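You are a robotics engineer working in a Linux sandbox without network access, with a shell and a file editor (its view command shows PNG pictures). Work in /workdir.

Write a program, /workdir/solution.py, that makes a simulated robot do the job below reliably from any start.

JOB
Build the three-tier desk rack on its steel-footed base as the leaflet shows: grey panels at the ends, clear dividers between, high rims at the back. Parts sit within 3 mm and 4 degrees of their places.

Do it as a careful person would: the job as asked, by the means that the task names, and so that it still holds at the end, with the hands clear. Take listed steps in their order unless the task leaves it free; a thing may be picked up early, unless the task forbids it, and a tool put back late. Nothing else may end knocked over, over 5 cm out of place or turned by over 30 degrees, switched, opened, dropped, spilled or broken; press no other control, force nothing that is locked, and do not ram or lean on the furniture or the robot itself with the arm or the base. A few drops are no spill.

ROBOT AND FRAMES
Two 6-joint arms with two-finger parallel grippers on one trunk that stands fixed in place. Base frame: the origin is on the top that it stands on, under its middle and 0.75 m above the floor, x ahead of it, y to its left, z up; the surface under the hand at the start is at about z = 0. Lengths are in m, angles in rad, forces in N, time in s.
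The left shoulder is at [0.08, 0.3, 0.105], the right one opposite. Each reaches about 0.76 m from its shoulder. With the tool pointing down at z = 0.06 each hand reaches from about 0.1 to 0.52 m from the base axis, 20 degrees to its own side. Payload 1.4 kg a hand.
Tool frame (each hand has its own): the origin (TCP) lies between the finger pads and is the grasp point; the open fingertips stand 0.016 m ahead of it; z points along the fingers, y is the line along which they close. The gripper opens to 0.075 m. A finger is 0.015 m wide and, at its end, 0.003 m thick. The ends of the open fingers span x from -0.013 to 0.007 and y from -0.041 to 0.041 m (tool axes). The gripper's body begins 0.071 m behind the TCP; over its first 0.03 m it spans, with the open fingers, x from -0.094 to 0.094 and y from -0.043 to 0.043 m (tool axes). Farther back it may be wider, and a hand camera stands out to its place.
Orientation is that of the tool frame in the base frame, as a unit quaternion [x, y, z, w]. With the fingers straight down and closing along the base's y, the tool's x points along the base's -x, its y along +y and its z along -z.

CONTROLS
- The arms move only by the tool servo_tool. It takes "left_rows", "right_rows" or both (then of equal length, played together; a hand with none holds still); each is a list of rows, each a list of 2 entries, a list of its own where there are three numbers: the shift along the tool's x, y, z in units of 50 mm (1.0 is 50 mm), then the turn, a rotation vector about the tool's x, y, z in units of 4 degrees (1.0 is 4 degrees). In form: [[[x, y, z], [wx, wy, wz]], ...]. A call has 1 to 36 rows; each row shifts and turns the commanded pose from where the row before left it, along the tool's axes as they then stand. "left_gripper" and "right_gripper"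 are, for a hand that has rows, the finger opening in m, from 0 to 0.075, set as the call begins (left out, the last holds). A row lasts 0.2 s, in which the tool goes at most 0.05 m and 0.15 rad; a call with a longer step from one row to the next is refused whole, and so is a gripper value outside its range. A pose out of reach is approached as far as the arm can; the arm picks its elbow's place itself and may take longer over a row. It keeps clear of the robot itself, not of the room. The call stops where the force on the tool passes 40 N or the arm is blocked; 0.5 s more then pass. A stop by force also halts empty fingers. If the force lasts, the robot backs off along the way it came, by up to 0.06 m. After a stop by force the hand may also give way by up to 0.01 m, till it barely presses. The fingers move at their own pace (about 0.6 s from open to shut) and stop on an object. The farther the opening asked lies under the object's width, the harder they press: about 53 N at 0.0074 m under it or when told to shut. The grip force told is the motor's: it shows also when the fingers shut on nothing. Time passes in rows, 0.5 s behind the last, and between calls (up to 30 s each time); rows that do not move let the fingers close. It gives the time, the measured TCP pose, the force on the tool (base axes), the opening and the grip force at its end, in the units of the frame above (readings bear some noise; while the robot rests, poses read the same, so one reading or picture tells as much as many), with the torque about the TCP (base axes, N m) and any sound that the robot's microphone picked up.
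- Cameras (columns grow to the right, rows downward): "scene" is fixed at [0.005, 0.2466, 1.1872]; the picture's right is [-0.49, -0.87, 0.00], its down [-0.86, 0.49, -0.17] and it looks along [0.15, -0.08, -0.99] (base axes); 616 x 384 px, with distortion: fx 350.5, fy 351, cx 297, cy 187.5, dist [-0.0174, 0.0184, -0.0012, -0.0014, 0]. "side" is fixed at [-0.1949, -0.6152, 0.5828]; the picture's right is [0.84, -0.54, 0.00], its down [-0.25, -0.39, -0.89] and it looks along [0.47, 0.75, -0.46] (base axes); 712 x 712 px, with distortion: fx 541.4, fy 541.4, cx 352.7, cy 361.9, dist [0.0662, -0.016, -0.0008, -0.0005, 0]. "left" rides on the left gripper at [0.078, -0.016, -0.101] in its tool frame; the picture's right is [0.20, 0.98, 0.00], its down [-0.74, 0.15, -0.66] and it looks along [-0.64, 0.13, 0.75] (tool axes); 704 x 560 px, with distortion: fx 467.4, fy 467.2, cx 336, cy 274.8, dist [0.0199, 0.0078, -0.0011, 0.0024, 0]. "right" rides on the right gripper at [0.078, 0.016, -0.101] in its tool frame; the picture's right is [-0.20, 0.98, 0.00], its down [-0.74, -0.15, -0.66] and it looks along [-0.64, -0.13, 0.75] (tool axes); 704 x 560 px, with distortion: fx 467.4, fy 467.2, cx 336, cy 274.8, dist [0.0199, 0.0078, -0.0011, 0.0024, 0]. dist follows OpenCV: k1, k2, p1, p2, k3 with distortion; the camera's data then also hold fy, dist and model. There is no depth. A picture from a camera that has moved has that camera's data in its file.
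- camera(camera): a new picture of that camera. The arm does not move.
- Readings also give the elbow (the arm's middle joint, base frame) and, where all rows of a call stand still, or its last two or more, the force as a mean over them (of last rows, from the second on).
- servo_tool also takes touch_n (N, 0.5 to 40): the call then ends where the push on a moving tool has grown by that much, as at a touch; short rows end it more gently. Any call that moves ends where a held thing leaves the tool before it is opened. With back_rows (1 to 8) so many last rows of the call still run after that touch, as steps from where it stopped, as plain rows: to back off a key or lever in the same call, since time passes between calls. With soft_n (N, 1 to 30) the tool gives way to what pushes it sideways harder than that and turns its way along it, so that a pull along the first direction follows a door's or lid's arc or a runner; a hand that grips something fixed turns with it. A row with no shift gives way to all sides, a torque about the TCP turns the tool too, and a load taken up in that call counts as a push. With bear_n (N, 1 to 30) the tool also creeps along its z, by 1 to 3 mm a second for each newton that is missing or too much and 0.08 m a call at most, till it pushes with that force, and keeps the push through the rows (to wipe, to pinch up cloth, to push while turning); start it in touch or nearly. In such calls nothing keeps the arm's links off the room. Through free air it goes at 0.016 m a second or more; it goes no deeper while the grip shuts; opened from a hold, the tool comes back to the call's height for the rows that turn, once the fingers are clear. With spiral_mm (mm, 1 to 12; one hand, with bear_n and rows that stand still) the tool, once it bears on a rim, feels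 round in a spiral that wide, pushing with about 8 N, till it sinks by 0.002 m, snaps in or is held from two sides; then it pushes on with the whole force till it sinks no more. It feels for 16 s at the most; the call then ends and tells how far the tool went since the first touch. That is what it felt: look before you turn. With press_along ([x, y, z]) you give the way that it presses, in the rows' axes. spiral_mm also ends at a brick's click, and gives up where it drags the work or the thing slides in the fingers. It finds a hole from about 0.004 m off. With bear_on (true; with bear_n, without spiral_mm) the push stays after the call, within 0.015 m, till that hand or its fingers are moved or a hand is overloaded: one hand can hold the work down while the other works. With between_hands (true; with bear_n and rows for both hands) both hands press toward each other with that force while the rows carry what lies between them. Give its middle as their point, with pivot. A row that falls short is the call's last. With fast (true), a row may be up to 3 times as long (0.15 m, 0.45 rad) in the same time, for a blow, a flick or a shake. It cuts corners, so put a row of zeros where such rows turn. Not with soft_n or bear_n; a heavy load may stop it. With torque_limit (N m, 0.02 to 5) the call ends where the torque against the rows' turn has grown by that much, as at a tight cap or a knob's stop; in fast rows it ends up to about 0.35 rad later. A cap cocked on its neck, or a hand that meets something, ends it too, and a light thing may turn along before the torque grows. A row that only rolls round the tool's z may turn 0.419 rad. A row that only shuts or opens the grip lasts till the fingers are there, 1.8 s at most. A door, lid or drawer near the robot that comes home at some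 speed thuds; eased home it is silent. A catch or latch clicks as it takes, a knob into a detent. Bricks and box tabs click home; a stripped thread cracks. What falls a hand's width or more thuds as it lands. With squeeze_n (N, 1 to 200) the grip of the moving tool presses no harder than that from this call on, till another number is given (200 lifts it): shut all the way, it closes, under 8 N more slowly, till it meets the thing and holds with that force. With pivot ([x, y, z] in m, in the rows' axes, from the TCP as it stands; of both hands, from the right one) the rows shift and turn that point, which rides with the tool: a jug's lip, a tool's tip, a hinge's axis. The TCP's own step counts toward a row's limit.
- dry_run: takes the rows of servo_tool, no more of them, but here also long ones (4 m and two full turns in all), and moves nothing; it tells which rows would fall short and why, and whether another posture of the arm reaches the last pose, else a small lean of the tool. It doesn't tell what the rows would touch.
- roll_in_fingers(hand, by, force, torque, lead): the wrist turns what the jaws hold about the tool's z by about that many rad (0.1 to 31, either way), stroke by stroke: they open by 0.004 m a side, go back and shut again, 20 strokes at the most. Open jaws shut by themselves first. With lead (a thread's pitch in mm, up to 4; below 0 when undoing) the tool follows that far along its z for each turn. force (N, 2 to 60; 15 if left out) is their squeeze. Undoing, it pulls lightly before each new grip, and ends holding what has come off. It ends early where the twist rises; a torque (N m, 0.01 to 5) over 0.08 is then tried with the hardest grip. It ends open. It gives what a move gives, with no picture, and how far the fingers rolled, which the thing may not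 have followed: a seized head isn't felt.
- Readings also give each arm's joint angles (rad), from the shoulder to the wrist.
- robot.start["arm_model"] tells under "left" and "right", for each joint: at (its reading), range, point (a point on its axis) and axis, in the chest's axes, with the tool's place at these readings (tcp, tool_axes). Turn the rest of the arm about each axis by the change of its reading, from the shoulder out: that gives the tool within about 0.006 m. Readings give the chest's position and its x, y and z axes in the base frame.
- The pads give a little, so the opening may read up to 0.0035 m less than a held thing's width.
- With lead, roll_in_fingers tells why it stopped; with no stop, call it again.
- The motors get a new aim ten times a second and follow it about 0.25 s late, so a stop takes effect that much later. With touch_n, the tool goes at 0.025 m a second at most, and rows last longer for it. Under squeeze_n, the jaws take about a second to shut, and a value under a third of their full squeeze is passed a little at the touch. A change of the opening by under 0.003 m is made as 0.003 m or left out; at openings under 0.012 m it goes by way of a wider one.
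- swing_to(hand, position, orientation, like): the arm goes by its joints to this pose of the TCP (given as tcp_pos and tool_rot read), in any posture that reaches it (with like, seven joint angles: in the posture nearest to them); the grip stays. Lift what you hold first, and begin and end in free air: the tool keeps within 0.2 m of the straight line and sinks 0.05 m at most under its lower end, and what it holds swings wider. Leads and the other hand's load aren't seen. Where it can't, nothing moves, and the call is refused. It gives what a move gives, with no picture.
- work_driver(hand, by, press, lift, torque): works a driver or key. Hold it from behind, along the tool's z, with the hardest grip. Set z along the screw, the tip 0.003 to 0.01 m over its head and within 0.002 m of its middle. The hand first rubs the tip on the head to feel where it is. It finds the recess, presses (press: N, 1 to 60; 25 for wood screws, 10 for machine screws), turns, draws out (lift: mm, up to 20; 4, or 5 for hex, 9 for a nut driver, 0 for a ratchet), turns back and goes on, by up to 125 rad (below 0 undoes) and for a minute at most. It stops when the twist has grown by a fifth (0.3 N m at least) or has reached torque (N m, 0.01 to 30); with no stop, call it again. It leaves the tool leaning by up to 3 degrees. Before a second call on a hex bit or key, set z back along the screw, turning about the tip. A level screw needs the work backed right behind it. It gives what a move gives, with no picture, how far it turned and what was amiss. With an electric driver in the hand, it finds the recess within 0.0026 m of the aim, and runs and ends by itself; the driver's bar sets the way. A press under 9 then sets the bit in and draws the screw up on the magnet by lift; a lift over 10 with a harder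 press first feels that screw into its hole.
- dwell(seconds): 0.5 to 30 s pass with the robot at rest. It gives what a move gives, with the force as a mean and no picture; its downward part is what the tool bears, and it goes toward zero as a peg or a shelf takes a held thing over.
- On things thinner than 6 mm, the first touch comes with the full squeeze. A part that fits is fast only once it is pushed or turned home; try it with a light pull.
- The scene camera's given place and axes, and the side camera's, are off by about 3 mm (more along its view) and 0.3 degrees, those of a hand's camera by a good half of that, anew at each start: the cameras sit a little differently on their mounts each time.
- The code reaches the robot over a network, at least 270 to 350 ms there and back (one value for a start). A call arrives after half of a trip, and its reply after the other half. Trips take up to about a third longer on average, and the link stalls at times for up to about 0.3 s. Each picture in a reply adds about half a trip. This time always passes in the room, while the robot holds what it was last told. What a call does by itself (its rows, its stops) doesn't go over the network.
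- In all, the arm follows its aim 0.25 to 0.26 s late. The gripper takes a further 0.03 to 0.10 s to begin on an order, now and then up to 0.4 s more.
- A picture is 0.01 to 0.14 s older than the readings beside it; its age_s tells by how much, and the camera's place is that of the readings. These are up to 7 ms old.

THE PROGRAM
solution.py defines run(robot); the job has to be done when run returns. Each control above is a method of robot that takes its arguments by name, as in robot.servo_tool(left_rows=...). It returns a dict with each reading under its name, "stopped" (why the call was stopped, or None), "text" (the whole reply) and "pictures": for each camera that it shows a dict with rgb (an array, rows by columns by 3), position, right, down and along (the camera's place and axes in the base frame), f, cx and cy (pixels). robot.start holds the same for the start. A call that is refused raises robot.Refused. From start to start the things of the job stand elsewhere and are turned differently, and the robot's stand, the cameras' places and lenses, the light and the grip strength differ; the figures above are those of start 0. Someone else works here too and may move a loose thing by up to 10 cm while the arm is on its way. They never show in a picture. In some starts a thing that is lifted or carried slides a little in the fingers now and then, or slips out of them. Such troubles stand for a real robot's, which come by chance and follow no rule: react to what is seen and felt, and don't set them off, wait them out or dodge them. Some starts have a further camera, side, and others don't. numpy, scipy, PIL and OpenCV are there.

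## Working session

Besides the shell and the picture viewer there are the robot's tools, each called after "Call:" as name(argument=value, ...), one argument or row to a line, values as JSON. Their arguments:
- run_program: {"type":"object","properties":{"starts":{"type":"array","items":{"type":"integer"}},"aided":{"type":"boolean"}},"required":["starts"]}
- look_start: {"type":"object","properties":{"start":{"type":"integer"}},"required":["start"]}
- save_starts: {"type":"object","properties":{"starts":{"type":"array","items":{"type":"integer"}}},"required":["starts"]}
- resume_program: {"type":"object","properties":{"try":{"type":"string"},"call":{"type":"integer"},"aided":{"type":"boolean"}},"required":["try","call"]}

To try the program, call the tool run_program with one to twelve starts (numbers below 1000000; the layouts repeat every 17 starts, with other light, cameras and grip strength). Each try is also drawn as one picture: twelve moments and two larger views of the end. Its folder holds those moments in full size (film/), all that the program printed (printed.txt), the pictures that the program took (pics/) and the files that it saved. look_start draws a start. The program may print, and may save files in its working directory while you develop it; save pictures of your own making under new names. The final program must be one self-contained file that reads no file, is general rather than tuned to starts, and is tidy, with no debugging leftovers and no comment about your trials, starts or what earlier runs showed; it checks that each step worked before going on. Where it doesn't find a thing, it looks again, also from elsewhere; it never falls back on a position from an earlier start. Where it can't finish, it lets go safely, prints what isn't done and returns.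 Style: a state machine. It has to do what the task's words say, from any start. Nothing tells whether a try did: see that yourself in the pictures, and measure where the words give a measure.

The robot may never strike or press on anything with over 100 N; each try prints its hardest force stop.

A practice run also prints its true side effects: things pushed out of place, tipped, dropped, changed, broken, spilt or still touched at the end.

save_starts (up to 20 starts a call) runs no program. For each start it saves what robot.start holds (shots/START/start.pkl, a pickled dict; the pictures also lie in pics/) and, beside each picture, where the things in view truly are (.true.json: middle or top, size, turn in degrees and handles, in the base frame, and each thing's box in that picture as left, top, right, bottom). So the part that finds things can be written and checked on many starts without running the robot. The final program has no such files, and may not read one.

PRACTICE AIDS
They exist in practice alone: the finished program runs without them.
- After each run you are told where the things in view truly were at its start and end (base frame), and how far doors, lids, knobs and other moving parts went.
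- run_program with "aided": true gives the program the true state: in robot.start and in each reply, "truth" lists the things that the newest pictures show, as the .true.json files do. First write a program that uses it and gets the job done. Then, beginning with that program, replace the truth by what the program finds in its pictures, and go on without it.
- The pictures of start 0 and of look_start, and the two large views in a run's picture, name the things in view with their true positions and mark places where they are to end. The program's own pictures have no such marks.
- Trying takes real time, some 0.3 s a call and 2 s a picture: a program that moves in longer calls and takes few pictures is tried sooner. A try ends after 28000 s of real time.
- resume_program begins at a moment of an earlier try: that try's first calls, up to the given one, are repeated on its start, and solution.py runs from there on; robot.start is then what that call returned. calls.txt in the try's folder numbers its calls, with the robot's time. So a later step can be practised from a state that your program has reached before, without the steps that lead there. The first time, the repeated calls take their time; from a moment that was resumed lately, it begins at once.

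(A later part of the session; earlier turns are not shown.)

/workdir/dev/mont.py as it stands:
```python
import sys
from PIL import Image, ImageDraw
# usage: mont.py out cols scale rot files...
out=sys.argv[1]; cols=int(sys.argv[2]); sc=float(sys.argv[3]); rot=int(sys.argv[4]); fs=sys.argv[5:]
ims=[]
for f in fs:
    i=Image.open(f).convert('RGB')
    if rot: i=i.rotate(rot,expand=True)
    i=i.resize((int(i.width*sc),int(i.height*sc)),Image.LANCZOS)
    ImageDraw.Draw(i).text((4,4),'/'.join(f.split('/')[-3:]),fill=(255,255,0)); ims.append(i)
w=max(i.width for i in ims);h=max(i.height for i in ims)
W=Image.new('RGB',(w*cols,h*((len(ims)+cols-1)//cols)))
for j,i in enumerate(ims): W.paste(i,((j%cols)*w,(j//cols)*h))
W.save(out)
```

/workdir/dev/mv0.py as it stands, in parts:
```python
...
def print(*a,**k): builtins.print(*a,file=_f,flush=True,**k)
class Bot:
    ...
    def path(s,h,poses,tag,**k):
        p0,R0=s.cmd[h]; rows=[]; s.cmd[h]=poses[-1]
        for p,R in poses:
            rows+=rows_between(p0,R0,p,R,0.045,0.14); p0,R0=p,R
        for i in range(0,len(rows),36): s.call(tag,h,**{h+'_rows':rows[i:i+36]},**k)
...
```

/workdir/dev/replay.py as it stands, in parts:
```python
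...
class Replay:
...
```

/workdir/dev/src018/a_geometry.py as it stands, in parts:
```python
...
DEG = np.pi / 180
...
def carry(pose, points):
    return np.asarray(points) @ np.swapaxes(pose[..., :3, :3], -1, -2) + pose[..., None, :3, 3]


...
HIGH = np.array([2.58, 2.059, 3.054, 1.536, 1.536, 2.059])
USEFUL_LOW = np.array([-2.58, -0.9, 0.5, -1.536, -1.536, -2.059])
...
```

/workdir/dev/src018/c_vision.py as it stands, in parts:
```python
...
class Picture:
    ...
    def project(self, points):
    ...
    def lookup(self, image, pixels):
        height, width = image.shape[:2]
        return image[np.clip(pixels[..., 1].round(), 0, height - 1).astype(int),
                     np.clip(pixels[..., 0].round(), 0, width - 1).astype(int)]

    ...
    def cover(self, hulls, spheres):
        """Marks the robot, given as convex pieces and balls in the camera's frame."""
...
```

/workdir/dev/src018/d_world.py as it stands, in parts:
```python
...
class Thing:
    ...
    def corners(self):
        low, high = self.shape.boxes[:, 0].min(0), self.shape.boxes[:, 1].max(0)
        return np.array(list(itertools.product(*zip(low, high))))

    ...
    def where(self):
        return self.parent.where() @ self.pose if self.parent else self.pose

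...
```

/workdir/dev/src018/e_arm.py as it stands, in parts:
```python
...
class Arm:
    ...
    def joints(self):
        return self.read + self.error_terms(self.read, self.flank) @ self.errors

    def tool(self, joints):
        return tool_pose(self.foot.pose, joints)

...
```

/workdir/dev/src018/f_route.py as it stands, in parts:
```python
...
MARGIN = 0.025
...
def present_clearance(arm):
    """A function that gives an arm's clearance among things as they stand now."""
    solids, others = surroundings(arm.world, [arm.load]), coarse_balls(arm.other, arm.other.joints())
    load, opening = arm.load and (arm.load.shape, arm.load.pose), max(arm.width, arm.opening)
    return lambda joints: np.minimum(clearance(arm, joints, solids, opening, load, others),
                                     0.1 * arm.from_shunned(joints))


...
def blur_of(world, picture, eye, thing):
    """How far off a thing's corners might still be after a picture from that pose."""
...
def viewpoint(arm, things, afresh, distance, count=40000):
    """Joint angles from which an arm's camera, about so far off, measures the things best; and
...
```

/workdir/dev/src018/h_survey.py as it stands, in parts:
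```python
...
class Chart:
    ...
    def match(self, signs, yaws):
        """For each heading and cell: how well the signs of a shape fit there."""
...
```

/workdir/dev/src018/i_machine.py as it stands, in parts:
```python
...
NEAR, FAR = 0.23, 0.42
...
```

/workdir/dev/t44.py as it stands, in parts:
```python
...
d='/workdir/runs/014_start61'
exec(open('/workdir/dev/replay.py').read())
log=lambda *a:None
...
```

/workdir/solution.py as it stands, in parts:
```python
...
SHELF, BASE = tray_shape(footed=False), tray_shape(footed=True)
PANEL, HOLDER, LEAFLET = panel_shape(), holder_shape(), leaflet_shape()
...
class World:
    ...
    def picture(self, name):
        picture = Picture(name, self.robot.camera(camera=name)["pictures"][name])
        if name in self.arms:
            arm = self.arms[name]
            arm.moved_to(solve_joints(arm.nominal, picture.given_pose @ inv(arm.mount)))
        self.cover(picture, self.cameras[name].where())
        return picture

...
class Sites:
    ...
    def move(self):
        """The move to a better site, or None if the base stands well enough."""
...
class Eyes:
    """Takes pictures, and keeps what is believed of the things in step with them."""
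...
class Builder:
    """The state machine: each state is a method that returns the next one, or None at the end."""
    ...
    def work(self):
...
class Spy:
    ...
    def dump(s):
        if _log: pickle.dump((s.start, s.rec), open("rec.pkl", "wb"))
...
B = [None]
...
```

```bash
cd /workdir && sed -n 660,800p runs/017_start136/log.txt | grep -v "fit .* \(leaflet\|holder\|shelf  *x1\)" | cut -c1-200 | head -110
```

```text
#### move grey panel by right lean 50 grip [-0.    -0.026  0.026] q 0.27 to [0.166 0.206 0.172] -11 on shelf
== approach  #213 t745 real 1996
   #214 t754 r n13 at [ 0.2038 -0.1484  0.1503] miss [  0.1   1.4   0.8 | -0.22 -0.13  0.59] dq [ 3  2 -3 -5 -1 11] F [1.7, 1.7, 2.9] w 0.0283
   #215 fit right grey panel x1 score 0.58 sup   57/  93 d [  0.5   0.1  -0.4 |  0.06  0.02 -0.11] need 28 0.2s
   -> rel [-54.3   1.9 -45.3 | -0.20  0.04 -0.66] doubt [0.9 1.2 0.9] true ([0.243, -0.147, 0.055], -90.0, 0, 'est', [0.23, -0.15, 0.053])
   #216 t758 r n4 at [ 0.203  -0.1501  0.1219] miss [ -0.6   0.2   1.5 | -0.01 -0.16  0.14] dq [ 6 -1 -5  7 -4 -3] F [1.5, 2.4, 2.5] w 0.0283
   #217 fit right grey panel x1 score 0.67 sup   83/ 117 d [ -0.2   0.3  -0.3 | -0.00 -0.02  0.11] need 25 0.2s
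   -> rel [-32.2   0.6 -27.9 | -0.16 -0.03 -0.07] doubt [0.6 1.1 0.9] true ([0.243, -0.147, 0.055], -90.0, 0, 'est', [0.23, -0.15, 0.053])
   #218 t763 r n6 at [ 0.204  -0.1497  0.079 ] miss [  0.3   0.5  -0.4 |  0.69 -0.31 -0.15] dq [  1  -7   8 -11  -2  -4] F [-1.4, 0.7, 1.4] w 0.0283
   #219 fit right grey panel x1 score 0.62 sup   96/ 149 d [  0.0   0.7  -0.3 | -0.09  0.02 -0.09] need 25 0.6s
   -> rel [  0.2   1.3  -0.2 | -0.51 -0.24  0.38] doubt [0.5 1.  0.8] true ([0.243, -0.147, 0.055], -90.0, 0, 'est', [0.23, -0.15, 0.053])
== grasp  #219 t763 real 2026
   #221 t771 r n13 at [ 0.2022 -0.1507  0.1463] miss [ -1.3  -0.5  -2.4 | -0.62  0.58  0.28] dq [1 5 2 5 7 3] F [-0.7, -2.0, -3.9] w 0.0050
   #222 fit right grey panel x1 score 0.26 sup   25/  87 d [  0.4  -0.6  -0.2 | -0.47 -0.87  0.36] need 27 0.2s
   #222 fit right grey panel x1 score 0.50 sup   58/  87 d [ -0.2  -4.9  -9.9 | -21.49 -0.82  0.21] need 31 wide 0.2s
   ~~ wide fit taken for grey panel
   -> off [128.3 -338.4 -60.8 | -19.08 14.41 -77.24] doubt [1.  3.5 7.4] in hand [ -2.9   0.3   6.3 |  0.34 21.80 -0.67] true ([115.7, -339.2, -84.4], 'yaw', -78.0, 'tilt', 32)
== carry  #222 t771 real 2040
   route right <lambda> (0.12, 0.4, 0.025) corners None gaps [24. 32.] goal [ 1.33  0.02  1.71  0.16  0.05 -0.02] 4.3s
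   route right <lambda> (0.2, 0.8, 0.025) corners 4 gaps [24. 32.] goal [ 1.33  0.02  1.71  0.16  0.05 -0.02] 0.6s
   #223 t782 r n18 at [0.1593 0.1717 0.2619] miss [ -0.2  -2.3  -5.0 | -0.97  0.03  0.04] dq [ 0 -2  7 11  0  4] F [-0.9, -2.8, -2.8] w 0.0051
== align  #223 t782 real 2059
   #224 fit right grey panel x1 score 0.08 sup    8/  99 d [  0.3  -0.8   0.2 |  0.39 -0.06 -0.07] need 24 0.0s
   #224 fit right grey panel x1 score 0.10 sup   11/  99 d [  0.7  -9.7  -1.8 | -4.36 -0.26 -0.61] need 31 wide 0.4s
   -> off [  0.9  -1.6  64.7 | -0.98 -0.20  0.04] doubt [2.7 3.8 8.2] in hand [ -2.9   0.3   6.3 |  0.34 21.80 -0.67] true ([11.0, -9.8, 34.6], 'yaw', 5.0, 'tilt', 21)
   viewpoint left ['shelf', 'grey panel'] cost 2.75 [-0.06 -0.77  1.63  1.41 -0.08 -0.96] 1.0s
   route left <lambda> (0.12, 0.4, 0.025) corners 3 gaps [43. 39.] goal [-0.06 -0.77  1.63  1.41 -0.08 -0.96] 0.3s
   #225 t789 l n11 at [0.2058 0.3107 0.3228] miss [ -3.1  -1.0   1.1 | -0.02 -0.23 -0.39] dq [-10  -7  -5   8   2   2] F [0.4, 1.6, 2.3] w 0.0276
   #226 fit left  base       x6 score 0.75 sup  578/ 755 d [  0.3   0.1  -0.3 |  0.05 -0.20 -0.68] need 33 1.2s
   #226 fit left  base       x6 score 0.76 sup  578/ 755 d [  0.6  -0.1  -0.1 |  0.09 -0.26 -0.80] need 50 wide 2.9s
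   #226 fit left  grey panel x1 score 0.25 sup   52/ 107 d [  5.0   4.7   8.8 | -5.96  0.89 -0.70] need 65 0.5s
   #226 fit left  grey panel x1 score 0.31 sup   37/ 107 d [ -1.2   3.9  -5.2 | 17.03  0.34  0.16] need 87 wide 0.4s
   -> off [  0.9  -1.9  64.6 | -0.96 -0.20  0.08] doubt [2.7 3.8 8.2] in hand [ -2.9   0.3   6.3 |  0.34 21.80 -0.67] true ([11.0, -9.8, 35.6], 'yaw', 4.0, 'tilt', 21)
   #227 t795 r n3 at [0.162  0.1808 0.2527] miss [  1.1   2.8   9.7 |  1.31 -0.59 -0.04] dq [  0   0 -18  -7  -2   4] F [0.3, -0.4, 3.2] w 0.0050
   #228 t797 r n5 at [0.1635 0.1872 0.2451] miss [  2.1   9.3  26.4 |  5.40 -1.66  0.17] dq [  0  -5 -14 -79   0   6] F [-0.8, 0.8, 4.8] w 0.0050
   #229 t799 r n4 at [0.1606 0.1816 0.2456] miss [  0.2   7.6  26.9 |  5.27 -1.18  0.46] dq [  0 -12 -13 -70   7   0] F [0.3, 5.3, 2.3] w 0.0050
   #230 fit right grey panel x1 score 0.08 sup   10/  99 d [  0.5  -1.0   0.4 |  0.83 -0.02  0.02] need 24 0.0s
   #230 fit right grey panel x1 score 0.10 sup   11/  99 d [  0.6 -11.7  -3.0 | -6.32 -0.26 -0.50] need 31 wide 0.4s
   -> off [ -0.2  10.5  51.6 |  5.32  0.48  0.42] doubt [2.7 3.9 8.3] in hand [ -2.9   0.3   6.3 |  0.34 21.80 -0.67] true ([10.6, 6.5, 21.6], 'yaw', 3.0, 'tilt', 15)
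   #231 fit left  base       x6 score 0.74 sup  551/ 734 d [  0.8  -0.3   0.1 |  0.11 -0.07 -0.33] need 25 1.9s
   #231 fit left  base       x6 score 0.75 sup  552/ 734 d [  1.2  -0.5   0.3 |  0.12 -0.13 -0.42] need 49 wide 1.5s
   #231 fit left  grey panel x1 score 0.24 sup   32/ 109 d [ -4.9  -2.9  14.1 |  7.72 -0.44  0.55] need 67 0.2s
   #231 fit left  grey panel x1 score 0.38 sup   45/ 109 d [ -2.9  -5.3  11.9 | 10.99  0.81  0.61] need 89 wide 0.3s
   -> off [ -0.2  10.3  51.6 |  5.34  0.49  0.44] doubt [2.7 3.9 8.3] in hand [ -2.9   0.3   6.3 |  0.34 21.80 -0.67] true ([10.6, 6.5, 21.6], 'yaw', 3.0, 'tilt', 15)
   #232 fit scene base       x6 score 0.67 sup  183/ 307 d [ -2.6   0.0  -3.7 |  0.00  0.13  0.01] need 22 0.3s
   #232 fit scene base       x6 score 0.70 sup  189/ 307 d [ -2.7   0.9  -3.0 | -0.03  0.23  0.26] need 28 wide 4.1s
   -> off [ -0.3  10.4  51.6 |  5.38  0.47  0.43] doubt [2.7 3.9 8.3] in hand [ -2.9   0.3   6.2 |  0.35 21.75 -0.67] true ([10.6, 6.5, 21.6], 'yaw', 3.0, 'tilt', 15)
   #233 t808 r n4 at [0.1621 0.1836 0.2513] miss [  1.0   5.5   8.4 |  2.41 -0.31 -0.05] dq [  0   3   0 -46   0  -5] F [-1.0, -1.9, -2.3] w 0.0050
   #234 fit right grey panel x1 score 0.08 sup    9/  99 d [  0.4  -0.7   0.4 |  0.74 -0.02  0.00] need 24 0.1s
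   #234 fit right grey panel x1 score 0.11 sup   12/  99 d [  0.9  -9.5  -1.6 | -4.22 -0.37 -0.80] need 31 wide 0.5s
   -> off [  1.0  11.6  55.3 |  2.28  0.39  0.40] doubt [2.7 3.9 8.3] in hand [ -2.9   0.3   6.2 |  0.35 21.75 -0.67] true ([10.6, 6.5, 25.6], 'yaw', 4.0, 'tilt', 17)
   #235 fit left  base       x6 score 0.75 sup  549/ 724 d [  0.3  -0.5   0.8 | -0.21 -0.08 -0.14] need 25 1.9s
   #235 fit left  base       x6 score 0.75 sup  550/ 724 d [  0.5  -0.6   0.8 | -0.21 -0.10 -0.18] need 49 wide 4.8s
   #235 fit left  grey panel x1 score 0.32 sup   44/ 128 d [  1.0   0.3  -0.1 |  1.84 -0.41 -0.10] need 66 1.0s
   #235 fit left  grey panel x1 score 0.36 sup   57/ 128 d [ -1.2  -0.6   8.6 | 15.11 -0.57  0.13] need 86 wide 1.0s
   -> off [  1.0  11.7  55.3 |  2.27  0.38  0.40] doubt [2.7 3.9 8.3] in hand [ -2.9   0.3   6.2 |  0.35 21.75 -0.67] true ([10.8, 5.5, 24.6], 'yaw', 4.0, 'tilt', 17)
   #236 fit scene base       x6 score 0.68 sup  184/ 304 d [ -1.9   0.7  -2.1 | -0.08  0.18  0.06] need 22 0.2s
   #236 fit scene base       x6 score 0.68 sup  211/ 304 d [ -2.3  -0.5  -2.9 | -0.35  0.23  0.37] need 28 wide 1.7s
   -> off [  0.9  11.7  55.3 |  2.29  0.37  0.40] doubt [2.7 3.9 8.3] in hand [ -2.9   0.3   6.2 |  0.35 21.73 -0.67] true ([10.8, 5.5, 24.6], 'yaw', 4.0, 'tilt', 17)
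   #237 t818 r n3 at [0.1626 0.1819 0.2528] miss [  0.9   3.9   9.6 |  1.80 -0.53  0.04] dq [  0   1 -11 -23   0   1] F [0.3, 1.3, -1.7] w 0.0050
   #238 fit right grey panel x1 score 0.09 sup   10/  99 d [  0.5  -0.8   0.4 |  0.70 -0.01  0.01] need 24 0.0s
   #238 fit right grey panel x1 score 0.10 sup   12/  99 d [  0.7 -14.1  -3.0 | -6.47 -0.32 -0.60] need 31 wide 0.6s
   -> off [  0.7   9.8  56.8 |  1.58  0.52  0.33] doubt [2.7 3.8 8.3] in hand [ -2.9   0.3   6.2 |  0.35 21.73 -0.67] true ([10.0, 4.3, 24.6], 'yaw', 4.0, 'tilt', 17)
   #239 fit left  base       x6 score 0.75 sup  558/ 733 d [  0.6  -0.4   0.4 | -0.09 -0.10 -0.09] need 25 1.9s
   #239 fit left  grey panel x1 score 0.25 sup   35/ 128 d [  0.4   1.8  -0.7 |  2.16 -0.60  0.16] need 66 0.7s
   #239 fit left  grey panel x1 score 0.35 sup   44/ 128 d [ -2.2  -7.5   4.7 | 14.82  0.30  0.26] need 86 wide 0.7s
   -> off [  0.7   9.8  56.8 |  1.58  0.52  0.33] doubt [2.7 3.8 8.3] in hand [ -2.9   0.3   6.2 |  0.35 21.73 -0.67] true ([10.2, 3.3, 26.6], 'yaw', 4.0, 'tilt', 17)
   #240 fit scene base       x6 score 0.68 sup  186/ 304 d [ -1.5   0.3  -2.6 | -0.05  0.20  0.02] need 22 0.1s
   #240 fit scene base       x6 score 0.69 sup  214/ 304 d [ -1.9  -1.0  -3.5 | -0.34  0.23  0.27] need 28 wide 1.7s
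   ~~ wide fit taken for base
   -> off [  0.1  10.2  56.8 |  1.59  0.52  0.13] doubt [2.9 4.1 8.3] in hand [ -2.9   0.3   6.2 |  0.35 21.72 -0.67] true ([10.2, 3.3, 26.6], 'yaw', 4.0, 'tilt', 17)
   #241 t826 r n3 at [0.1622 0.1799 0.253 ] miss [  0.5   2.7  10.0 |  1.87 -0.51  0.04] dq [  0  -4  -6 -23   0   1] F [1.3, 5.9, 4.1] w 0.0050
   #242 fit right grey panel x1 score 0.10 sup   11/  99 d [  0.5  -1.3   0.5 |  0.89 -0.05  0.05] need 24 0.1s
   #242 fit right grey panel x1 score 0.10 sup   11/  99 d [  0.7  -6.3  -1.1 | -3.28 -0.26 -0.58] need 31 wide 0.8s
   -> off [  0.3   8.6  56.9 |  1.82  0.09  0.32] doubt [2.9 4.1 8.3] in hand [ -2.9   0.3   6.2 |  0.35 21.72 -0.67] true ([9.4, 2.1, 26.6], 'yaw', 4.0, 'tilt', 17)
   #243 fit left  base       x6 score 0.75 sup  566/ 742 d [  1.0   0.3  -0.3 |  0.15 -0.09 -0.48] need 26 1.7s
   #243 fit left  grey panel x1 score 0.33 sup   45/ 126 d [  1.3   0.8  -0.7 |  0.26 -0.17 -0.13] need 65 0.4s
   #243 fit left  grey panel x1 score 0.35 sup   26/ 126 d [ -1.9  -0.6 -25.8 | -13.28  0.33  0.62] need 86 wide 0.3s
   -> off [  0.6   7.5  56.9 |  1.83  0.09  0.66] doubt [2.8 3.9 8.3] in hand [ -2.9   0.3   6.2 |  0.35 21.71 -0.67] true ([9.4, 2.1, 26.6], 'yaw', 4.0, 'tilt', 17)
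   #244 fit scene base       x6 score 0.68 sup  186/ 305 d [ -1.6   0.6  -1.8 | -0.06  0.16  0.06] need 22 0.1s
   #244 fit scene base       x6 score 0.69 sup  215/ 305 d [ -1.9  -0.6  -2.6 | -0.34  0.20  0.35] need 28 wide 1.6s
   ~~ wide fit taken for base
   -> off [ -0.1   8.8  56.9 |  1.85  0.09  0.36] doubt [2.9 4.2 8.3] in hand [ -2.9   0.3   6.2 |  0.35 21.70 -0.67] true ([9.4, 2.1, 26.6], 'yaw', 4.0, 'tilt', 17)
   #245 t834 r n3 at [0.1618 0.1786 0.2527] miss [  0.2   1.5   9.8 |  2.05 -0.51  0.03] dq [  0 -10   3 -30   0   0] F [1.9, 5.8, 4.0] w 0.0049
   #246 fit right grey panel x1 score 0.10 sup   11/  99 d [  0.5  -1.4   0.4 |  0.78 -0.06  0.02] need 24 0.0s
   #246 fit right grey panel x1 score 0.10 sup   12/  99 d [  0.8 -12.0  -3.1 | -6.92 -0.34 -0.64] need 31 wide 0.6s
   -> off [ -0.1   7.8  57.1 |  1.96 -0.03  0.40] doubt [2.9 4.2 8.3] in hand [ -2.9   0.3   6.2 |  0.35 21.70 -0.67] true ([9.6, 1.2, 26.6], 'yaw', 4.0, 'tilt', 17)
   #247 fit left  base       x6 score 0.75 sup  570/ 752 d [  0.8  -0.4   0.0 |  0.10 -0.02 -0.34] need 26 3.4s
   #247 fit left  grey panel x1 score 0.28 sup   30/ 121 d [  1.2   1.4 -22.7 | -1.18  0.01 -0.12] need 66 0.6s
   #247 fit left  grey panel x1 score 0.39 sup   57/ 121 d [ -1.9   2.4   5.5 | 15.36 -0.26  0.40] need 86 wide 0.3s
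   -> off [  0.4   6.7  57.1 |  1.96 -0.02  0.67] doubt [2.8 3.9 8.3] in hand [ -2.9   0.3   6.2 |  0.35 21.70 -0.67] true ([9.6, 1.2, 26.6], 'yaw', 4.0, 'tilt', 17)
   #248 fit scene base       x6 score 0.69 sup  188/ 305 d [ -1.0   0.4  -2.2 | -0.04  0.20  0.07] need 22 0.2s
   #248 fit scene base       x6 score 0.69 sup  216/ 305 d [ -1.3  -0.9  -2.9 | -0.33  0.22  0.38] need 28 wide 2.5s
   -> off [  0.3   6.8  57.2 |  1.98 -0.02  0.62] doubt [2.8 3.9 8.3] in hand [ -2.9   0.3   6.2 |  0.35 21.69 -0.67] true ([9.6, 1.2, 27.6], 'yaw', 4.0, 'tilt', 17)
== seat  #248 t834 real 2225
   #249 t846 r n17 at [0.1628 0.1824 0.2427] miss [  1.9   9.0  35.9 |  7.28 -1.95  0.10] dq [   0  -19   -8 -104   -1    2] F [0.1, 3.9, 5.0] w 0.0049
   #250 t851 r n21 at [0.1624 0.1804 0.2509] miss [  2.8  10.2  27.4 |  5.73 -1.08  0.62] dq [ -7  -6 -16 -79  18   0] F [1.5, -1.5, -0.6] w 0.0049
   #251 t854 r n6 at [0.1603 0.1791 0.2555] miss [ -1.7  -1.1 -15.4 | -2.99  0.38 -0.58] dq [ 10  16  -1  37 -20   0] F [-0.1, -5.0, -3.3] w 0.0049
```

```bash
cd /workdir && ls runs/017_start136/ov | sed -n 95,125p | tr '\n' ' '; python dev/mont.py view/m.jpg 2 1.0 0 runs/017_start136/ov/219_right.jpg runs/017_start136/ov/222_right.jpg runs/017_start136/ov/224_right.jpg runs/017_start136/ov/226_left.jpg; sed -n 800,1160p runs/017_start136/log.txt | grep "==\|!!\|~~\|viewpoint" | cut -c1-150
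```

```text
240_scene.jpg 242_right.jpg 243_left.jpg 244_scene.jpg 246_right.jpg 247_left.jpg 248_scene.jpg 252_right.jpg 253_left.jpg 257_right.jpg 258_left.jpg 259_scene.jpg 261_right.jpg 262_left.jpg 263_scene.jpg 265_right.jpg 266_left.jpg 267_scene.jpg 269_right.jpg 270_left.jpg 271_scene.jpg 273_right.jpg 274_left.jpg 275_scene.jpg 279_right.jpg 281_left.jpg 285_right.jpg 286_left.jpg 287_scene.jpg 290_right.jpg 291_left.jpg == align  #251 t854 real 2251
   viewpoint left ['shelf', 'grey panel'] cost 1.95 [-0.09 -0.77  1.63  1.43 -0.06 -0.94] 2.6s
== seat  #275 t902 real 2433
== align  #278 t922 real 2454
   viewpoint left ['shelf', 'grey panel'] cost 3.21 [-0.01 -0.26  1.45  1.45 -0.42  1.79] 1.2s
   ~~ wide fit taken for grey panel
   ~~ wide fit taken for grey panel
== seat  #307 t988 real 2652
== release  #317 t1014 real 2729
!! TROUBLE the right arm stopped: out of reach
== recover  #319 t1025 real 2739
   viewpoint left ['base', 'shelf'] cost 5.18 [-0.17 -0.48  1.69  1.48 -0.01 -1.9 ] 1.4s
   viewpoint right ['base', 'shelf'] cost 4.72 [ 1.47 -0.37  1.66  1.18 -0.04 -0.14] 1.7s
   viewpoint left ['grey panel'] cost 2.24 [-0.42 -0.69  1.85  1.35 -0.35 -1.31] 0.7s
   viewpoint right ['grey panel'] cost 1.87 [ 1.48  0.17  1.34  0.78 -0.4  -1.59] 0.9s
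== identify  #326 t1072 real 2880
== choose  #326 t1072 real 2880
== approach  #326 t1072 real 2880
```

View /workdir/view/m.jpg

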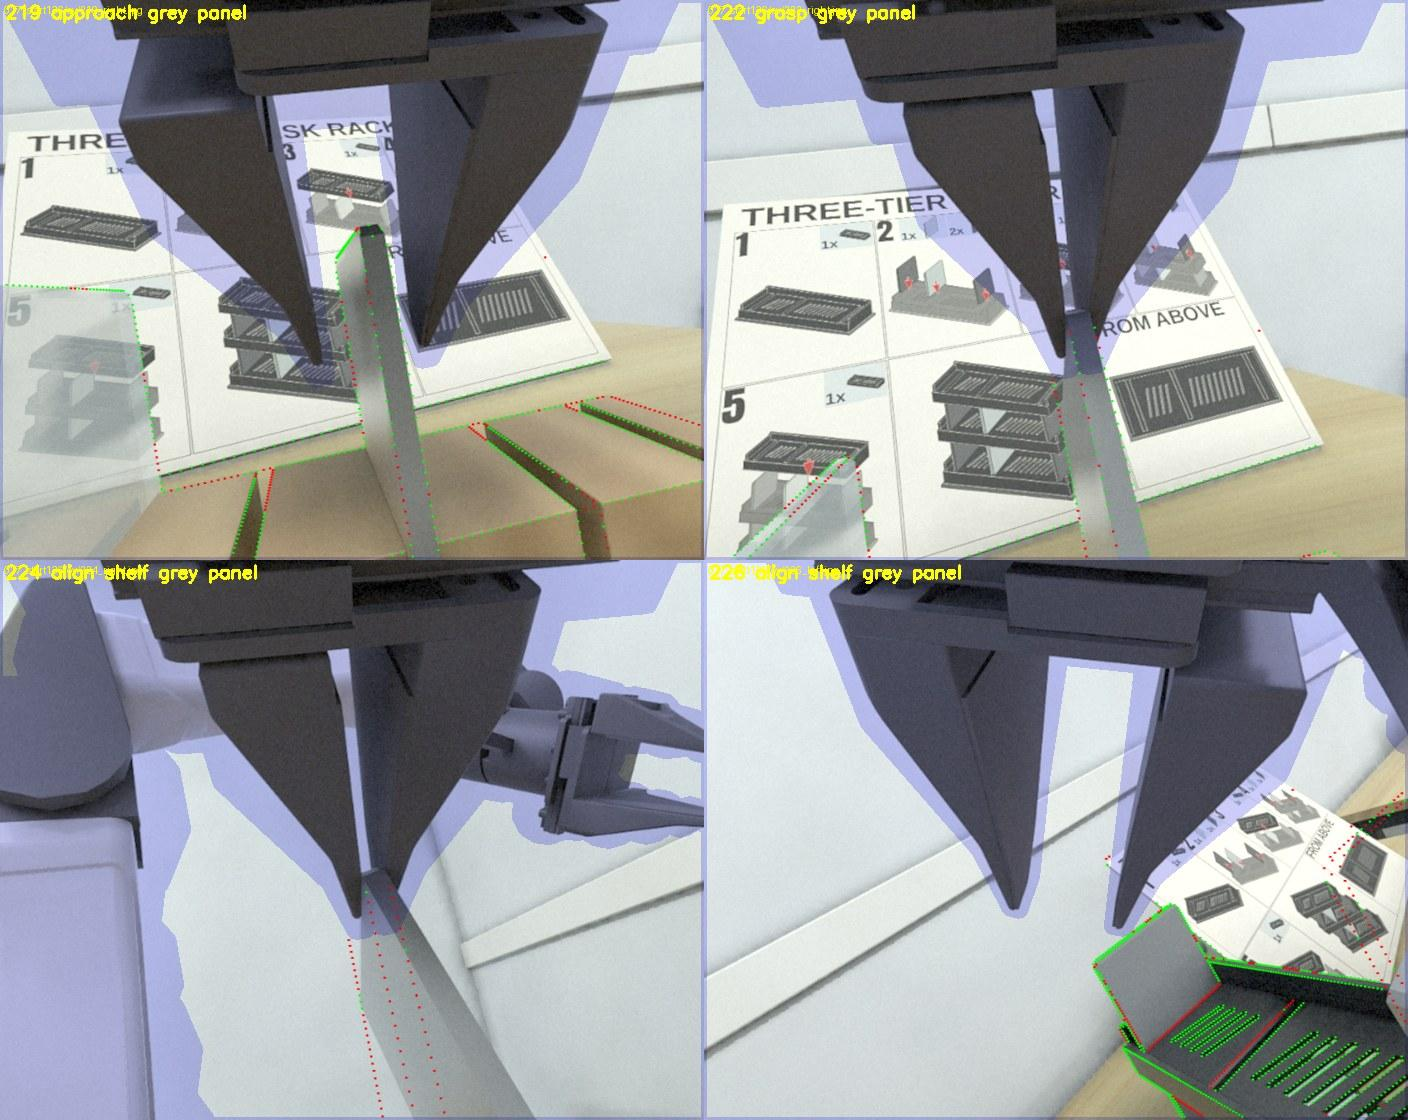

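```bash
cd /workdir && cat dev/replay.py; cat dev/resurvey.py | head -60; ls runs/017_start136 | head -20; cat dev/fk.sh; wc -l dev/fake.py
```

```text
# feeds a recorded try back to the current solution.py
import pickle,sys,os,json,glob
os.chdir('/workdir/dev')
exec(open('/workdir/solution.py').read())
class Replay:
    Refused=type('Refused',(Exception,),{})
    def __init__(s,d):
        d=os.path.abspath(d);s.start,s.rec=pickle.load(open(d+'/rec.pkl','rb'));s.i=0
        s.files=[f for f in sorted(glob.glob(d+'/pics/*.png')) if '/000_' not in f];s.k=0
    def __getattr__(s,name):
        def call(**k):
            if s.i>=len(s.rec): raise SystemExit('recording over')
            n,kk,r=s.rec[s.i];s.i+=1
            assert n==name,(s.i,n,name)
            r=dict(r)
            if r.get('pictures'):
                P={}
                for c,d in r['pictures'].items():
                    rgb=cv2.imread(s.files[s.k])[:,:,::-1];s.k+=1;assert int(rgb.sum())==d['rgb'];P[c]=dict(d,rgb=rgb)
                r['pictures']=P
            return r
        return call
def alltruth(R):
    th={}
    for r in [R.start]+[x[2] for x in R.rec]:
        for t in r.get('truth') or []: th[(t['name'],tuple(t['centre']))]=t
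    return list(th.values())
# replays the survey and identify states of recorded tries with a given build; prints errors against the truth
import pickle,sys,os,json,glob
os.chdir('/workdir/dev')
exec(open(sys.argv[1]).read())
VERB=os.environ.get('V')
if not VERB: log=lambda *a:None
draw=lambda *a:None
class Over(BaseException): pass
class Replay:
    Refused=type('Refused',(Exception,),{})
    def __init__(s,d):
        d='/workdir/runs/'+d;s.start,s.rec=pickle.load(open(d+'/rec.pkl','rb'));s.i=0
        s.files=[f for f in sorted(glob.glob(d+'/pics/*.png')) if '/000_' not in f];s.k=0
        s.end=int([l for l in open(d+'/log.txt') if l.startswith('== choose')][0].split('#')[1].split()[0])
    def catch_up(s):
        while s.rec[s.i][0]!='camera' and s.i<s.end:
            n,k,r=s.rec[s.i];s.i+=1
            side=k.get('hand') or ('left' if 'left_rows' in k else 'right')
            s.world.arms[side].take(dict(r,stopped=None,text=''))
        if s.i>=s.end: raise Over
    def camera(s,camera):
        s.catch_up();n,k,r=s.rec[s.i];s.i+=1;assert k['camera']==camera,(s.i,k,camera)
        r=dict(r);P={}
        for c,d in r['pictures'].items():
            rgb=cv2.imread(s.files[s.k])[:,:,::-1];s.k+=1;assert int(rgb.sum())==d['rgb'];P[c]=dict(d,rgb=rgb)
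        return dict(r,pictures=P)
for d in sys.argv[2:]:
    R=Replay(d);b=Builder(Spy(R));w=R.world=b.world
    def go_lookout(arm,pan):
        R.catch_up();return R.rec[R.i][1]['camera']==arm.side and abs(arm.read[0]-lookout(arm,pan)[0])<.25
    def watch(self,*a,**k):
        R.catch_up();return w.arms.get(R.rec[R.i][1]['camera'])
    Eyes.watch=watch;t0=time.time();truth={}
    for r in [R.start]+[x[2] for x in R.rec[:R.end]]:
        for t in r.get('truth') or []: truth[(t['name'],tuple(t['centre']))]=t
    truth=list(truth.values())
    def report(tag):
        out=[]
        for t in b.trays+[b.holder,b.leaflet]:
            T=t.where()
            if t is b.holder: c=np.mean([x['centre'] for x in truth if 'grey' in x['name']],0);yaw=-90
            else:
                x=min([x for x in truth if ('leaflet' in x['name'])==(t is b.leaflet) and x['name'].split()[-1] in('leaflet','base','shelf')],key=lambda x:norm(np.array(x['centre'][:2])-T[:2,3]));c,yaw=x['centre'],x['yaw']
            S=adjoint(frame(-T[:3,3]))@t.sensitivity();sd=np.sqrt(np.diag(S@w.covariance@S.T))
            out.append('%4.0f %4.0f %4.1f (%2.0f)'%(*(T[:2,3]-c[:2])*1000,wrap(2*(heading(T)-yaw*DEG))/2/DEG,norm(sd[:2])*1000/1.41))
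        print(d,tag,' |'.join(out),'%.0fs'%(time.time()-t0),flush=True)
    try:
        b.survey();report('S')
        b.identify()
    except Over: print('over')
    except Exception as e: print(d,repr(e))
    report('I')
calls.txt
film
film.png
log.txt
ov
pics
printed.txt
rec.pkl
solution.py
#!/bin/bash
cd /workdir/dev; export OMP_NUM_THREADS=1 OPENBLAS_NUM_THREADS=1
printf '%s\n' "$@" | xargs -P2 -I{} sh -c 'python fake.py {} > /tmp/fk{} 2>&1'
for n in "$@"; do f=/tmp/fk$n; echo "$n: $(grep -c '^####' $f) moves; $(grep '^==' $f | tail -1); $(grep -E '^!!|Error|built|Not done' $f | sort | uniq -c | tr -s ' ' | tr '\n' ';')"; done
44 dev/fake.py
```

```bash
cd /workdir && cat > dev/snap.py <<'EOF'
# replays a try with its own solution.py and pickles the belief before each picture of align/grasp
import pickle,sys,os,json,glob,io
d=os.path.abspath('/workdir/runs/'+sys.argv[1]);os.chdir('/workdir/dev')
src=open('/workdir/dev/replay.py').read().replace("'/workdir/solution.py'",repr(d+'/solution.py'));exec(src)
log=lambda *a:None;draw=lambda *a:None
SH=dict(PANEL=PANEL,SHELF=SHELF,BASE=BASE,HOLDER=HOLDER,LEAFLET=LEAFLET)
class P(pickle.Pickler):
    def persistent_id(s,o):
        if isinstance(o,Shape): return [k for k,v in SH.items() if v is o][0]
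        if isinstance(o,Spy): return 'robot'
out='/workdir/dev/snap/'+sys.argv[1];os.makedirs(out,exist_ok=True)
_st=Eyes.study
def st(eyes,picture,wanted=(),loose=None,ignored=None):
    b=B[0];n=b.world.robot.n
    if b.now=='align' and (picture.name!=b.move.arm.side) and st.last!=(b.move,picture.name,b.tries):
        st.last=(b.move,picture.name,b.tries)
        lens={s:a.lens for s,a in b.world.arms.items()}
        P(open('%s/%03d.pkl'%(out,n),'wb')).dump((b.world,b.move,picture,b.world.robot.truth))
        print(n,picture.name,b.move.thing.name,flush=True)
    return _st(eyes,picture,wanted,loose,ignored)
st.last=None
Eyes.study=st
Builder(Spy(Replay(d))).work()
EOF
export OMP_NUM_THREADS=1 OPENBLAS_NUM_THREADS=1
(python dev/snap.py 017_start136 > /tmp/sn136 2>&1 &) ; (python dev/snap.py 017_start143 > /tmp/sn143 2>&1 &); sleep 240; tail -n 5 /tmp/sn136 /tmp/sn143; df -h /workdir | tail -1
```

```text
==> /tmp/sn136 <==
66 right grey panel
100 left grey panel
132 left clear divider
169 right shelf

==> /tmp/sn143 <==
66 right clear divider
100 left grey panel
131 left grey panel
161 right shelf
/dev/vda        252G  6.2G   76G   8% /
```

```bash
cd /workdir && cat > dev/alignstat.py <<'EOF'
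import sys,re,glob
for f in sys.argv[1:]:
    L=open(f).read().split('\n');st=None;out=[]
    for i,l in enumerate(L):
        if l.startswith('#### move'): name=l.split(' by ')[0][10:];arm=l.split(' by ')[1].split()[0]
        if l.startswith('=='): st=l.split()[1];first={}
        if st=='align':
            m=re.match(r'\s+#(\d+) fit (\w+)\s+(.*?)\s+x1 score ([\d.]+) sup\s+(\d+)/\s*(\d+) d .* need (\d+)( wide)?',l)
            if m and m[3]==name and first.setdefault(m[2],m[1])==m[1]:
                ok=float(m[4])>.45 and int(m[5])>int(m[7])
                first[m[2]+'ok']=first.get(m[2]+'ok',False) or ok;first[m[2]+'l']=l.split(' fit ')[1][:6]+'%s %s/%s need %s'%(m[4],m[5],m[6],m[7])
                if m[2]!=arm and m[2] in('left','right') and ' fit ' not in L[i+1] and '~~' not in L[i+1] or (m[2]!=arm and m[2] in('left','right') and '~~' in L[i+1]):
                    o=[x for x in L[i:i+4] if '-> off' in x][0]
                    d=o.split('doubt [')[1].split(']')[0]
                    out.append(1)
                    if not first[m[2]+'ok'] or not first.get(arm+'ok'): print(f.split('/')[1],m[1],name,'own',first.get(arm+'ok'),first.get(arm+'l'),'| other',first[m[2]+'ok'],first[m[2]+'l'],'doubt',d)
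    print(f.split('/')[1],len(out),'aligns')
EOF
python dev/alignstat.py runs/01[567]_*/log.txt | awk '/aligns/{n+=$2;next}{print} END{print n,"aligns"}' | cut -c1-170 | tail -50
```

```text
015_start54 205 grey panel own True right 0.77 82/100 need 24 | other False left  0.82 29/32 need 34 doubt 1.3 2.2 2.5
015_start65 207 clear divider own True right 0.54 52/92 need 29 | other False left  0.29 45/150 need 46 doubt 0.9 2.1 2.4
015_start96 202 clear divider own False right 0.42 49/112 need 33 | other False left  0.44 99/218 need 63 doubt 1.3 2.2 2. 
016_start125 126 clear divider own True right 0.79 80/96 need 24 | other False left  0.42 81/141 need 29 doubt 0.7 1.6 2.2
016_start125 271 clear divider own True right 0.68 63/90 need 31 | other False left  0.71 23/28 need 68 doubt 0.6 1.8 2.2
017_start116 100 clear divider own True right 0.66 63/89 need 36 | other False left  0.40 54/130 need 38 doubt 0.6 1.5 1.9
017_start136 226 grey panel own False right 0.10 11/99 need 31 | other False left  0.31 37/107 need 87 doubt 2.7 3.8 8.2
017_start136 253 grey panel own False right 0.10 12/99 need 31 | other False left  0.33 50/121 need 86 doubt 2.8 3.9 8.2
017_start136 281 grey panel own False right 0.13 22/99 need 31 | other False left  0.28 54/52 need 52 doubt 2.7 3.8 8.2
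017_start138 269 clear divider own False right 0.42 45/104 need 33 | other True left  0.60 129/202 need 61 doubt 0.8 0.7 0.7
017_start139 65 clear divider own True right 0.69 67/93 need 30 | other False left  0.43 80/178 need 51 doubt 0.7 1.9 2.6
017_start141 101 grey panel own True right 0.71 72/98 need 33 | other False left  0.40 107/202 need 55 doubt 0.8 1.5 1. 
017_start143 219 grey panel own True right 0.70 71/108 need 32 | other False left  0.69 12/18 need 64 doubt 1.2 1.9 1.7
017_start147 219 clear divider own False right 0.37 40/100 need 30 | other True left  0.62 94/146 need 76 doubt 1.  0.8 0.7
224 aligns
```

```bash
cd /workdir && for c in 015_start54:205 016_start125:271 017_start143:219; do r=${c%:*}; n=${c#*:}; grep -B6 -m1 "#$n fit" runs/$r/log.txt | grep "viewpoint\|miss" | cut -c1-160; done; grep -h "viewpoint .*\(panel\|divider\)'\]" runs/01[567]_*/log.txt | grep "', '" | sed 's/.*cost \([0-9.]*\).*/\1/' | sort -n | awk '{a[NR]=$1} END{for(p=10;p<=100;p+=10)printf "%s ",a[int(NR*p/100)];print a[int(NR*.95)]}'; python dev/mont.py view/m.jpg 3 0.7 0 runs/015_start54/ov/205_left.jpg runs/016_start125/ov/271_left.jpg runs/017_start143/ov/219_left.jpg runs/017_start136/ov/253_left.jpg runs/017_start136/ov/281_left.jpg runs/017_start136/ov/286_left.jpg;  tail -n 3 /tmp/sn136 /tmp/sn143
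```

```text
   viewpoint left ['shelf', 'grey panel'] cost 2.94 [ 0.32 -0.44  1.71  1.21 -0.49  1.57] 0.6s
   #204 t592 l n5 at [0.3266 0.2698 0.3191] miss [  3.0   2.4  -0.6 |  0.19 -0.30  0.07] dq [  6   7   2 -12  -2  -6] F [-0.9, 1.1, 1.8] w 0.0277
   viewpoint left ['shelf', 'clear divider'] cost 2.91 [ 0.23 -0.28  2.23  1.27 -0.85  1.72] 1.2s
   #270 t883 l n6 at [0.2524 0.1943 0.1733] miss [  0.3   0.1  -1.0 |  0.25  0.25 -0.04] dq [-2  3 -1  0  5  2] F [-0.5, 0.9, 1.8] w 0.0278
   viewpoint left ['shelf', 'grey panel'] cost 3.84 [ 0.28 -0.15  1.31  1.48 -0.25  1.58] 0.6s
   #218 t764 l n10 at [0.362  0.2968 0.3171] miss [ -2.0   1.0  -2.2 | -0.30  0.70 -0.17] dq [  9   2   2  11  -7 -10] F [-2.5, -1.6, -5.1] w 0.0277
0.71 0.80 0.88 0.95 1.10 1.43 2.02 2.38 2.70 5.24 3.06
==> /tmp/sn136 <==
196 left grey panel
226 left grey panel
232 scene grey panel

==> /tmp/sn143 <==
227 scene grey panel
230 left grey panel
231 scene grey panel
```

View /workdir/view/m.jpg

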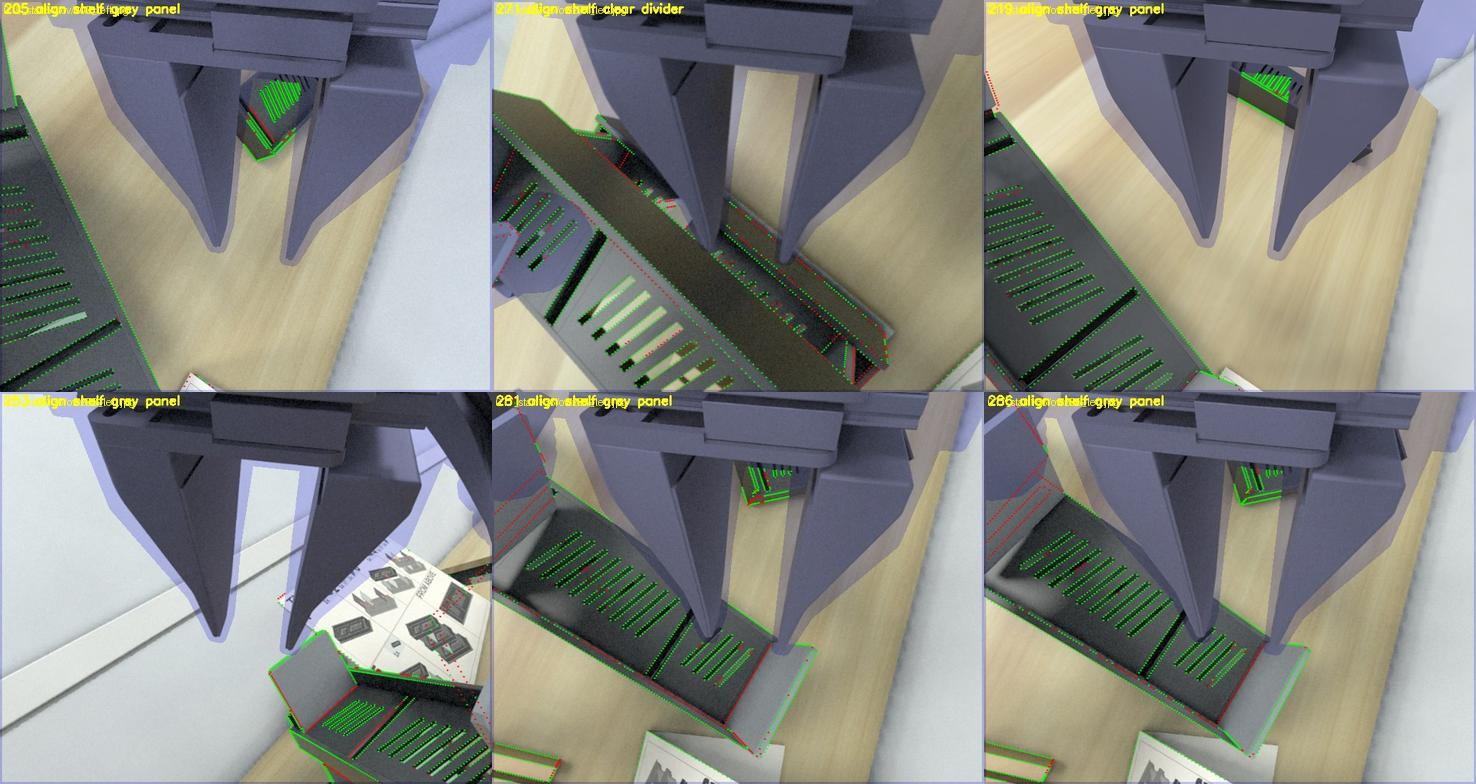

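```bash
cd /workdir && cat > dev/load.py <<'EOF'
import pickle,sys,os,glob,time
os.chdir('/workdir/dev')
exec(''.join(open(f).read() for f in sorted(glob.glob('/workdir/src/[a-z]_*.py'))))
np.set_printoptions(precision=3, suppress=True, linewidth=200)
class U(pickle.Unpickler):
    def persistent_load(s,k): return None if k=='robot' else globals()[k]
def load(f): return U(open('/workdir/dev/snap/'+f,'rb')).load()
def mmdeg(v): return "[%s | %s]" % (" ".join("%5.1f" % x for x in v[:3] * 1000), " ".join("%5.2f" % x for x in v[3:] / DEG))
EOF
cat > dev/t54.py <<'EOF'
exec(open('/workdir/dev/load.py').read())
for f in sys.argv[1:]:
    w,m,pic,truth=load(f);arm=m.arm.other;things=[m.support,m.thing]
    def costs(j):
        eye=arm.tool(j)@arm.mount;w.cover(arm.lens,eye);return np.array([blur_of(w,arm.lens,eye,t) for t in things])*1000
    t=time.time();j,c=viewpoint(arm,things,False,NEAR);print(f,m.thing.name,m.thing.where()[:3,3],'now',costs(arm.joints()),'new',costs(j),j,'%.1fs'%(time.time()-t))
    rng=np.random.default_rng(1);J=rng.uniform(USEFUL_LOW+.12,HIGH-.12,(400000,6));J[:,0]=rng.uniform(-2,2,len(J))
    eyes=arm.tool(J)@arm.mount;lens=arm.lens;w.cover(lens,w.cameras[arm.side].where(),alone=True)
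    ins=[]
    for th in things:
        seen=carry(inv(eyes),carry(th.where(),th.corners()));ins.append(((lens.lookup(lens.robot_depth,lens.project(seen))>.15)&(seen[...,2]>.05)).mean(1))
    ok=np.flatnonzero((ins[1]>.7)&(ins[0]>.3));g=present_clearance(arm)(J[ok][:3000]);good=ok[:3000][g>MARGIN+.01];print('  framed',len(ok),'clear',len(good))
    C=np.array([costs(j) for j in J[good[:150]]])
    for i in np.argsort(C.mean(1))[:4]: print('    ',C[i],J[good[i]],eyes[good[i]][:3,3],'dist %.2f'%norm(eyes[good[i]][:3,3]-m.thing.where()[:3,3]))
EOF
export OMP_NUM_THREADS=1 OPENBLAS_NUM_THREADS=1; ls dev/snap/*; python dev/t54.py 017_start136/226.pkl 017_start143/219.pkl 017_start136/196.pkl
```

```text
dev/snap/017_start136:
066.pkl
100.pkl
132.pkl
169.pkl
196.pkl
226.pkl
232.pkl
235.pkl
236.pkl
239.pkl
240.pkl
243.pkl
244.pkl
247.pkl
248.pkl
253.pkl

dev/snap/017_start143:
066.pkl
100.pkl
131.pkl
161.pkl
189.pkl
219.pkl
227.pkl
230.pkl
231.pkl
254.pkl
017_start136/226.pkl grey panel [0.166 0.204 0.236] now [1.124 3.879] new [1.124 3.879] [-0.084 -0.77   1.621  1.424 -0.067 -0.947] 1.3s
  framed 77 clear 0Traceback (most recent call last):
  File "/workdir/dev/t54.py", line 14, in <module>
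    for i in np.argsort(C.mean(1))[:4]: print('    ',C[i],J[good[i]],eyes[good[i]][:3,3],'dist %.2f'%norm(eyes[good[i]][:3,3]-m.thing.where()[:3,3]))
                        ~~~~~~^^^
    rcount = _count_reduce_items(arr, axis, keepdims=keepdims, where=where)
    items *= arr.shape[mu.normalize_axis_index(ax, arr.ndim)]
                       ~~~~~~~~~~~~~~~~~~~~~~~^^^^^^^^^^^^^^
numpy.exceptions.AxisError: axis 1 is out of bounds for array of dimension 1
```

```bash
cd /workdir && sed -i 's/ok=np.flatnonzero((ins\[1\]>.7)&(ins\[0\]>.3))/ok=np.flatnonzero((ins[1]>.6))/; s/    C=np.array(\[costs(j) for j in J\[good\[:150\]\]\])/    print("  gaps",np.sort(g)[::-1][:8])\n    if not len(good): continue\n    C=np.array([costs(j) for j in J[good[:150]]])/' dev/t54.py; export OMP_NUM_THREADS=1 OPENBLAS_NUM_THREADS=1; python dev/t54.py 017_start136/226.pkl 017_start143/219.pkl 017_start136/196.pkl 017_start143/254.pkl
```

```text
017_start136/226.pkl grey panel [0.166 0.204 0.236] now [1.124 3.879] new [1.124 3.879] [-0.084 -0.77   1.621  1.424 -0.067 -0.947] 0.5s
  framed 164 clear 0
  gaps [-0.007 -0.01  -0.01  -0.019 -0.021 -0.022 -0.022 -0.023]
017_start143/219.pkl grey panel [0.195 0.279 0.242] now [0.789 6.255] new [0.789 6.255] [ 0.288 -0.14   1.304  1.492 -0.259  1.569] 0.2s
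  framed 87 clear 0
  gaps [-0.026 -0.03  -0.038 -0.06  -0.061 -0.065 -0.075 -0.077]
017_start136/196.pkl grey panel [0.413 0.156 0.213] now [0.307 1.074] new [0.307 1.074] [-0.726 -0.22   1.537  1.479  0.289  1.926] 0.7s
  framed 2836 clear 1045
  gaps [0.07 0.07 0.07 0.07 0.07 0.07 0.07 0.07]
     [0.344 1.004] [-0.17  -0.665  2.08   1.041 -0.171  1.038] [0.162 0.155 0.286] dist 0.26
     [0.413 0.988] [ 0.063 -0.626  2.087  1.02  -0.601 -1.84 ] [0.289 0.378 0.261] dist 0.26
     [0.597 0.888] [ 0.411 -0.703  2.684 -0.185 -1.369 -1.646] [0.348 0.383 0.212] dist 0.24
     [0.222 1.304] [-0.839 -0.65   2.012  1.282  0.437  1.826] [0.144 0.087 0.286] dist 0.29
017_start143/254.pkl clear divider [0.346 0.232 0.216] now [0.592 1.164] new [0.592 1.164] [ 0.736 -0.659  1.893  1.455 -1.064  0.32 ] 1.2s
  framed 1135 clear 151
  gaps [0.075 0.075 0.075 0.073 0.072 0.072 0.071 0.071]
     [0.559 1.29 ] [ 1.172 -0.573  2.167  1.377 -1.243  1.028] [0.18  0.326 0.379] dist 0.25
     [0.576 1.274] [ 0.343 -0.478  1.77   1.383 -0.498  0.535] [0.165 0.231 0.331] dist 0.21
     [0.844 1.026] [ 0.544 -0.206  1.864  1.181 -0.858 -1.127] [0.234 0.422 0.193] dist 0.22
     [0.83  1.123] [ 0.995 -0.554  2.12   1.007 -1.229  1.56 ] [0.217 0.348 0.41 ] dist 0.26
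```

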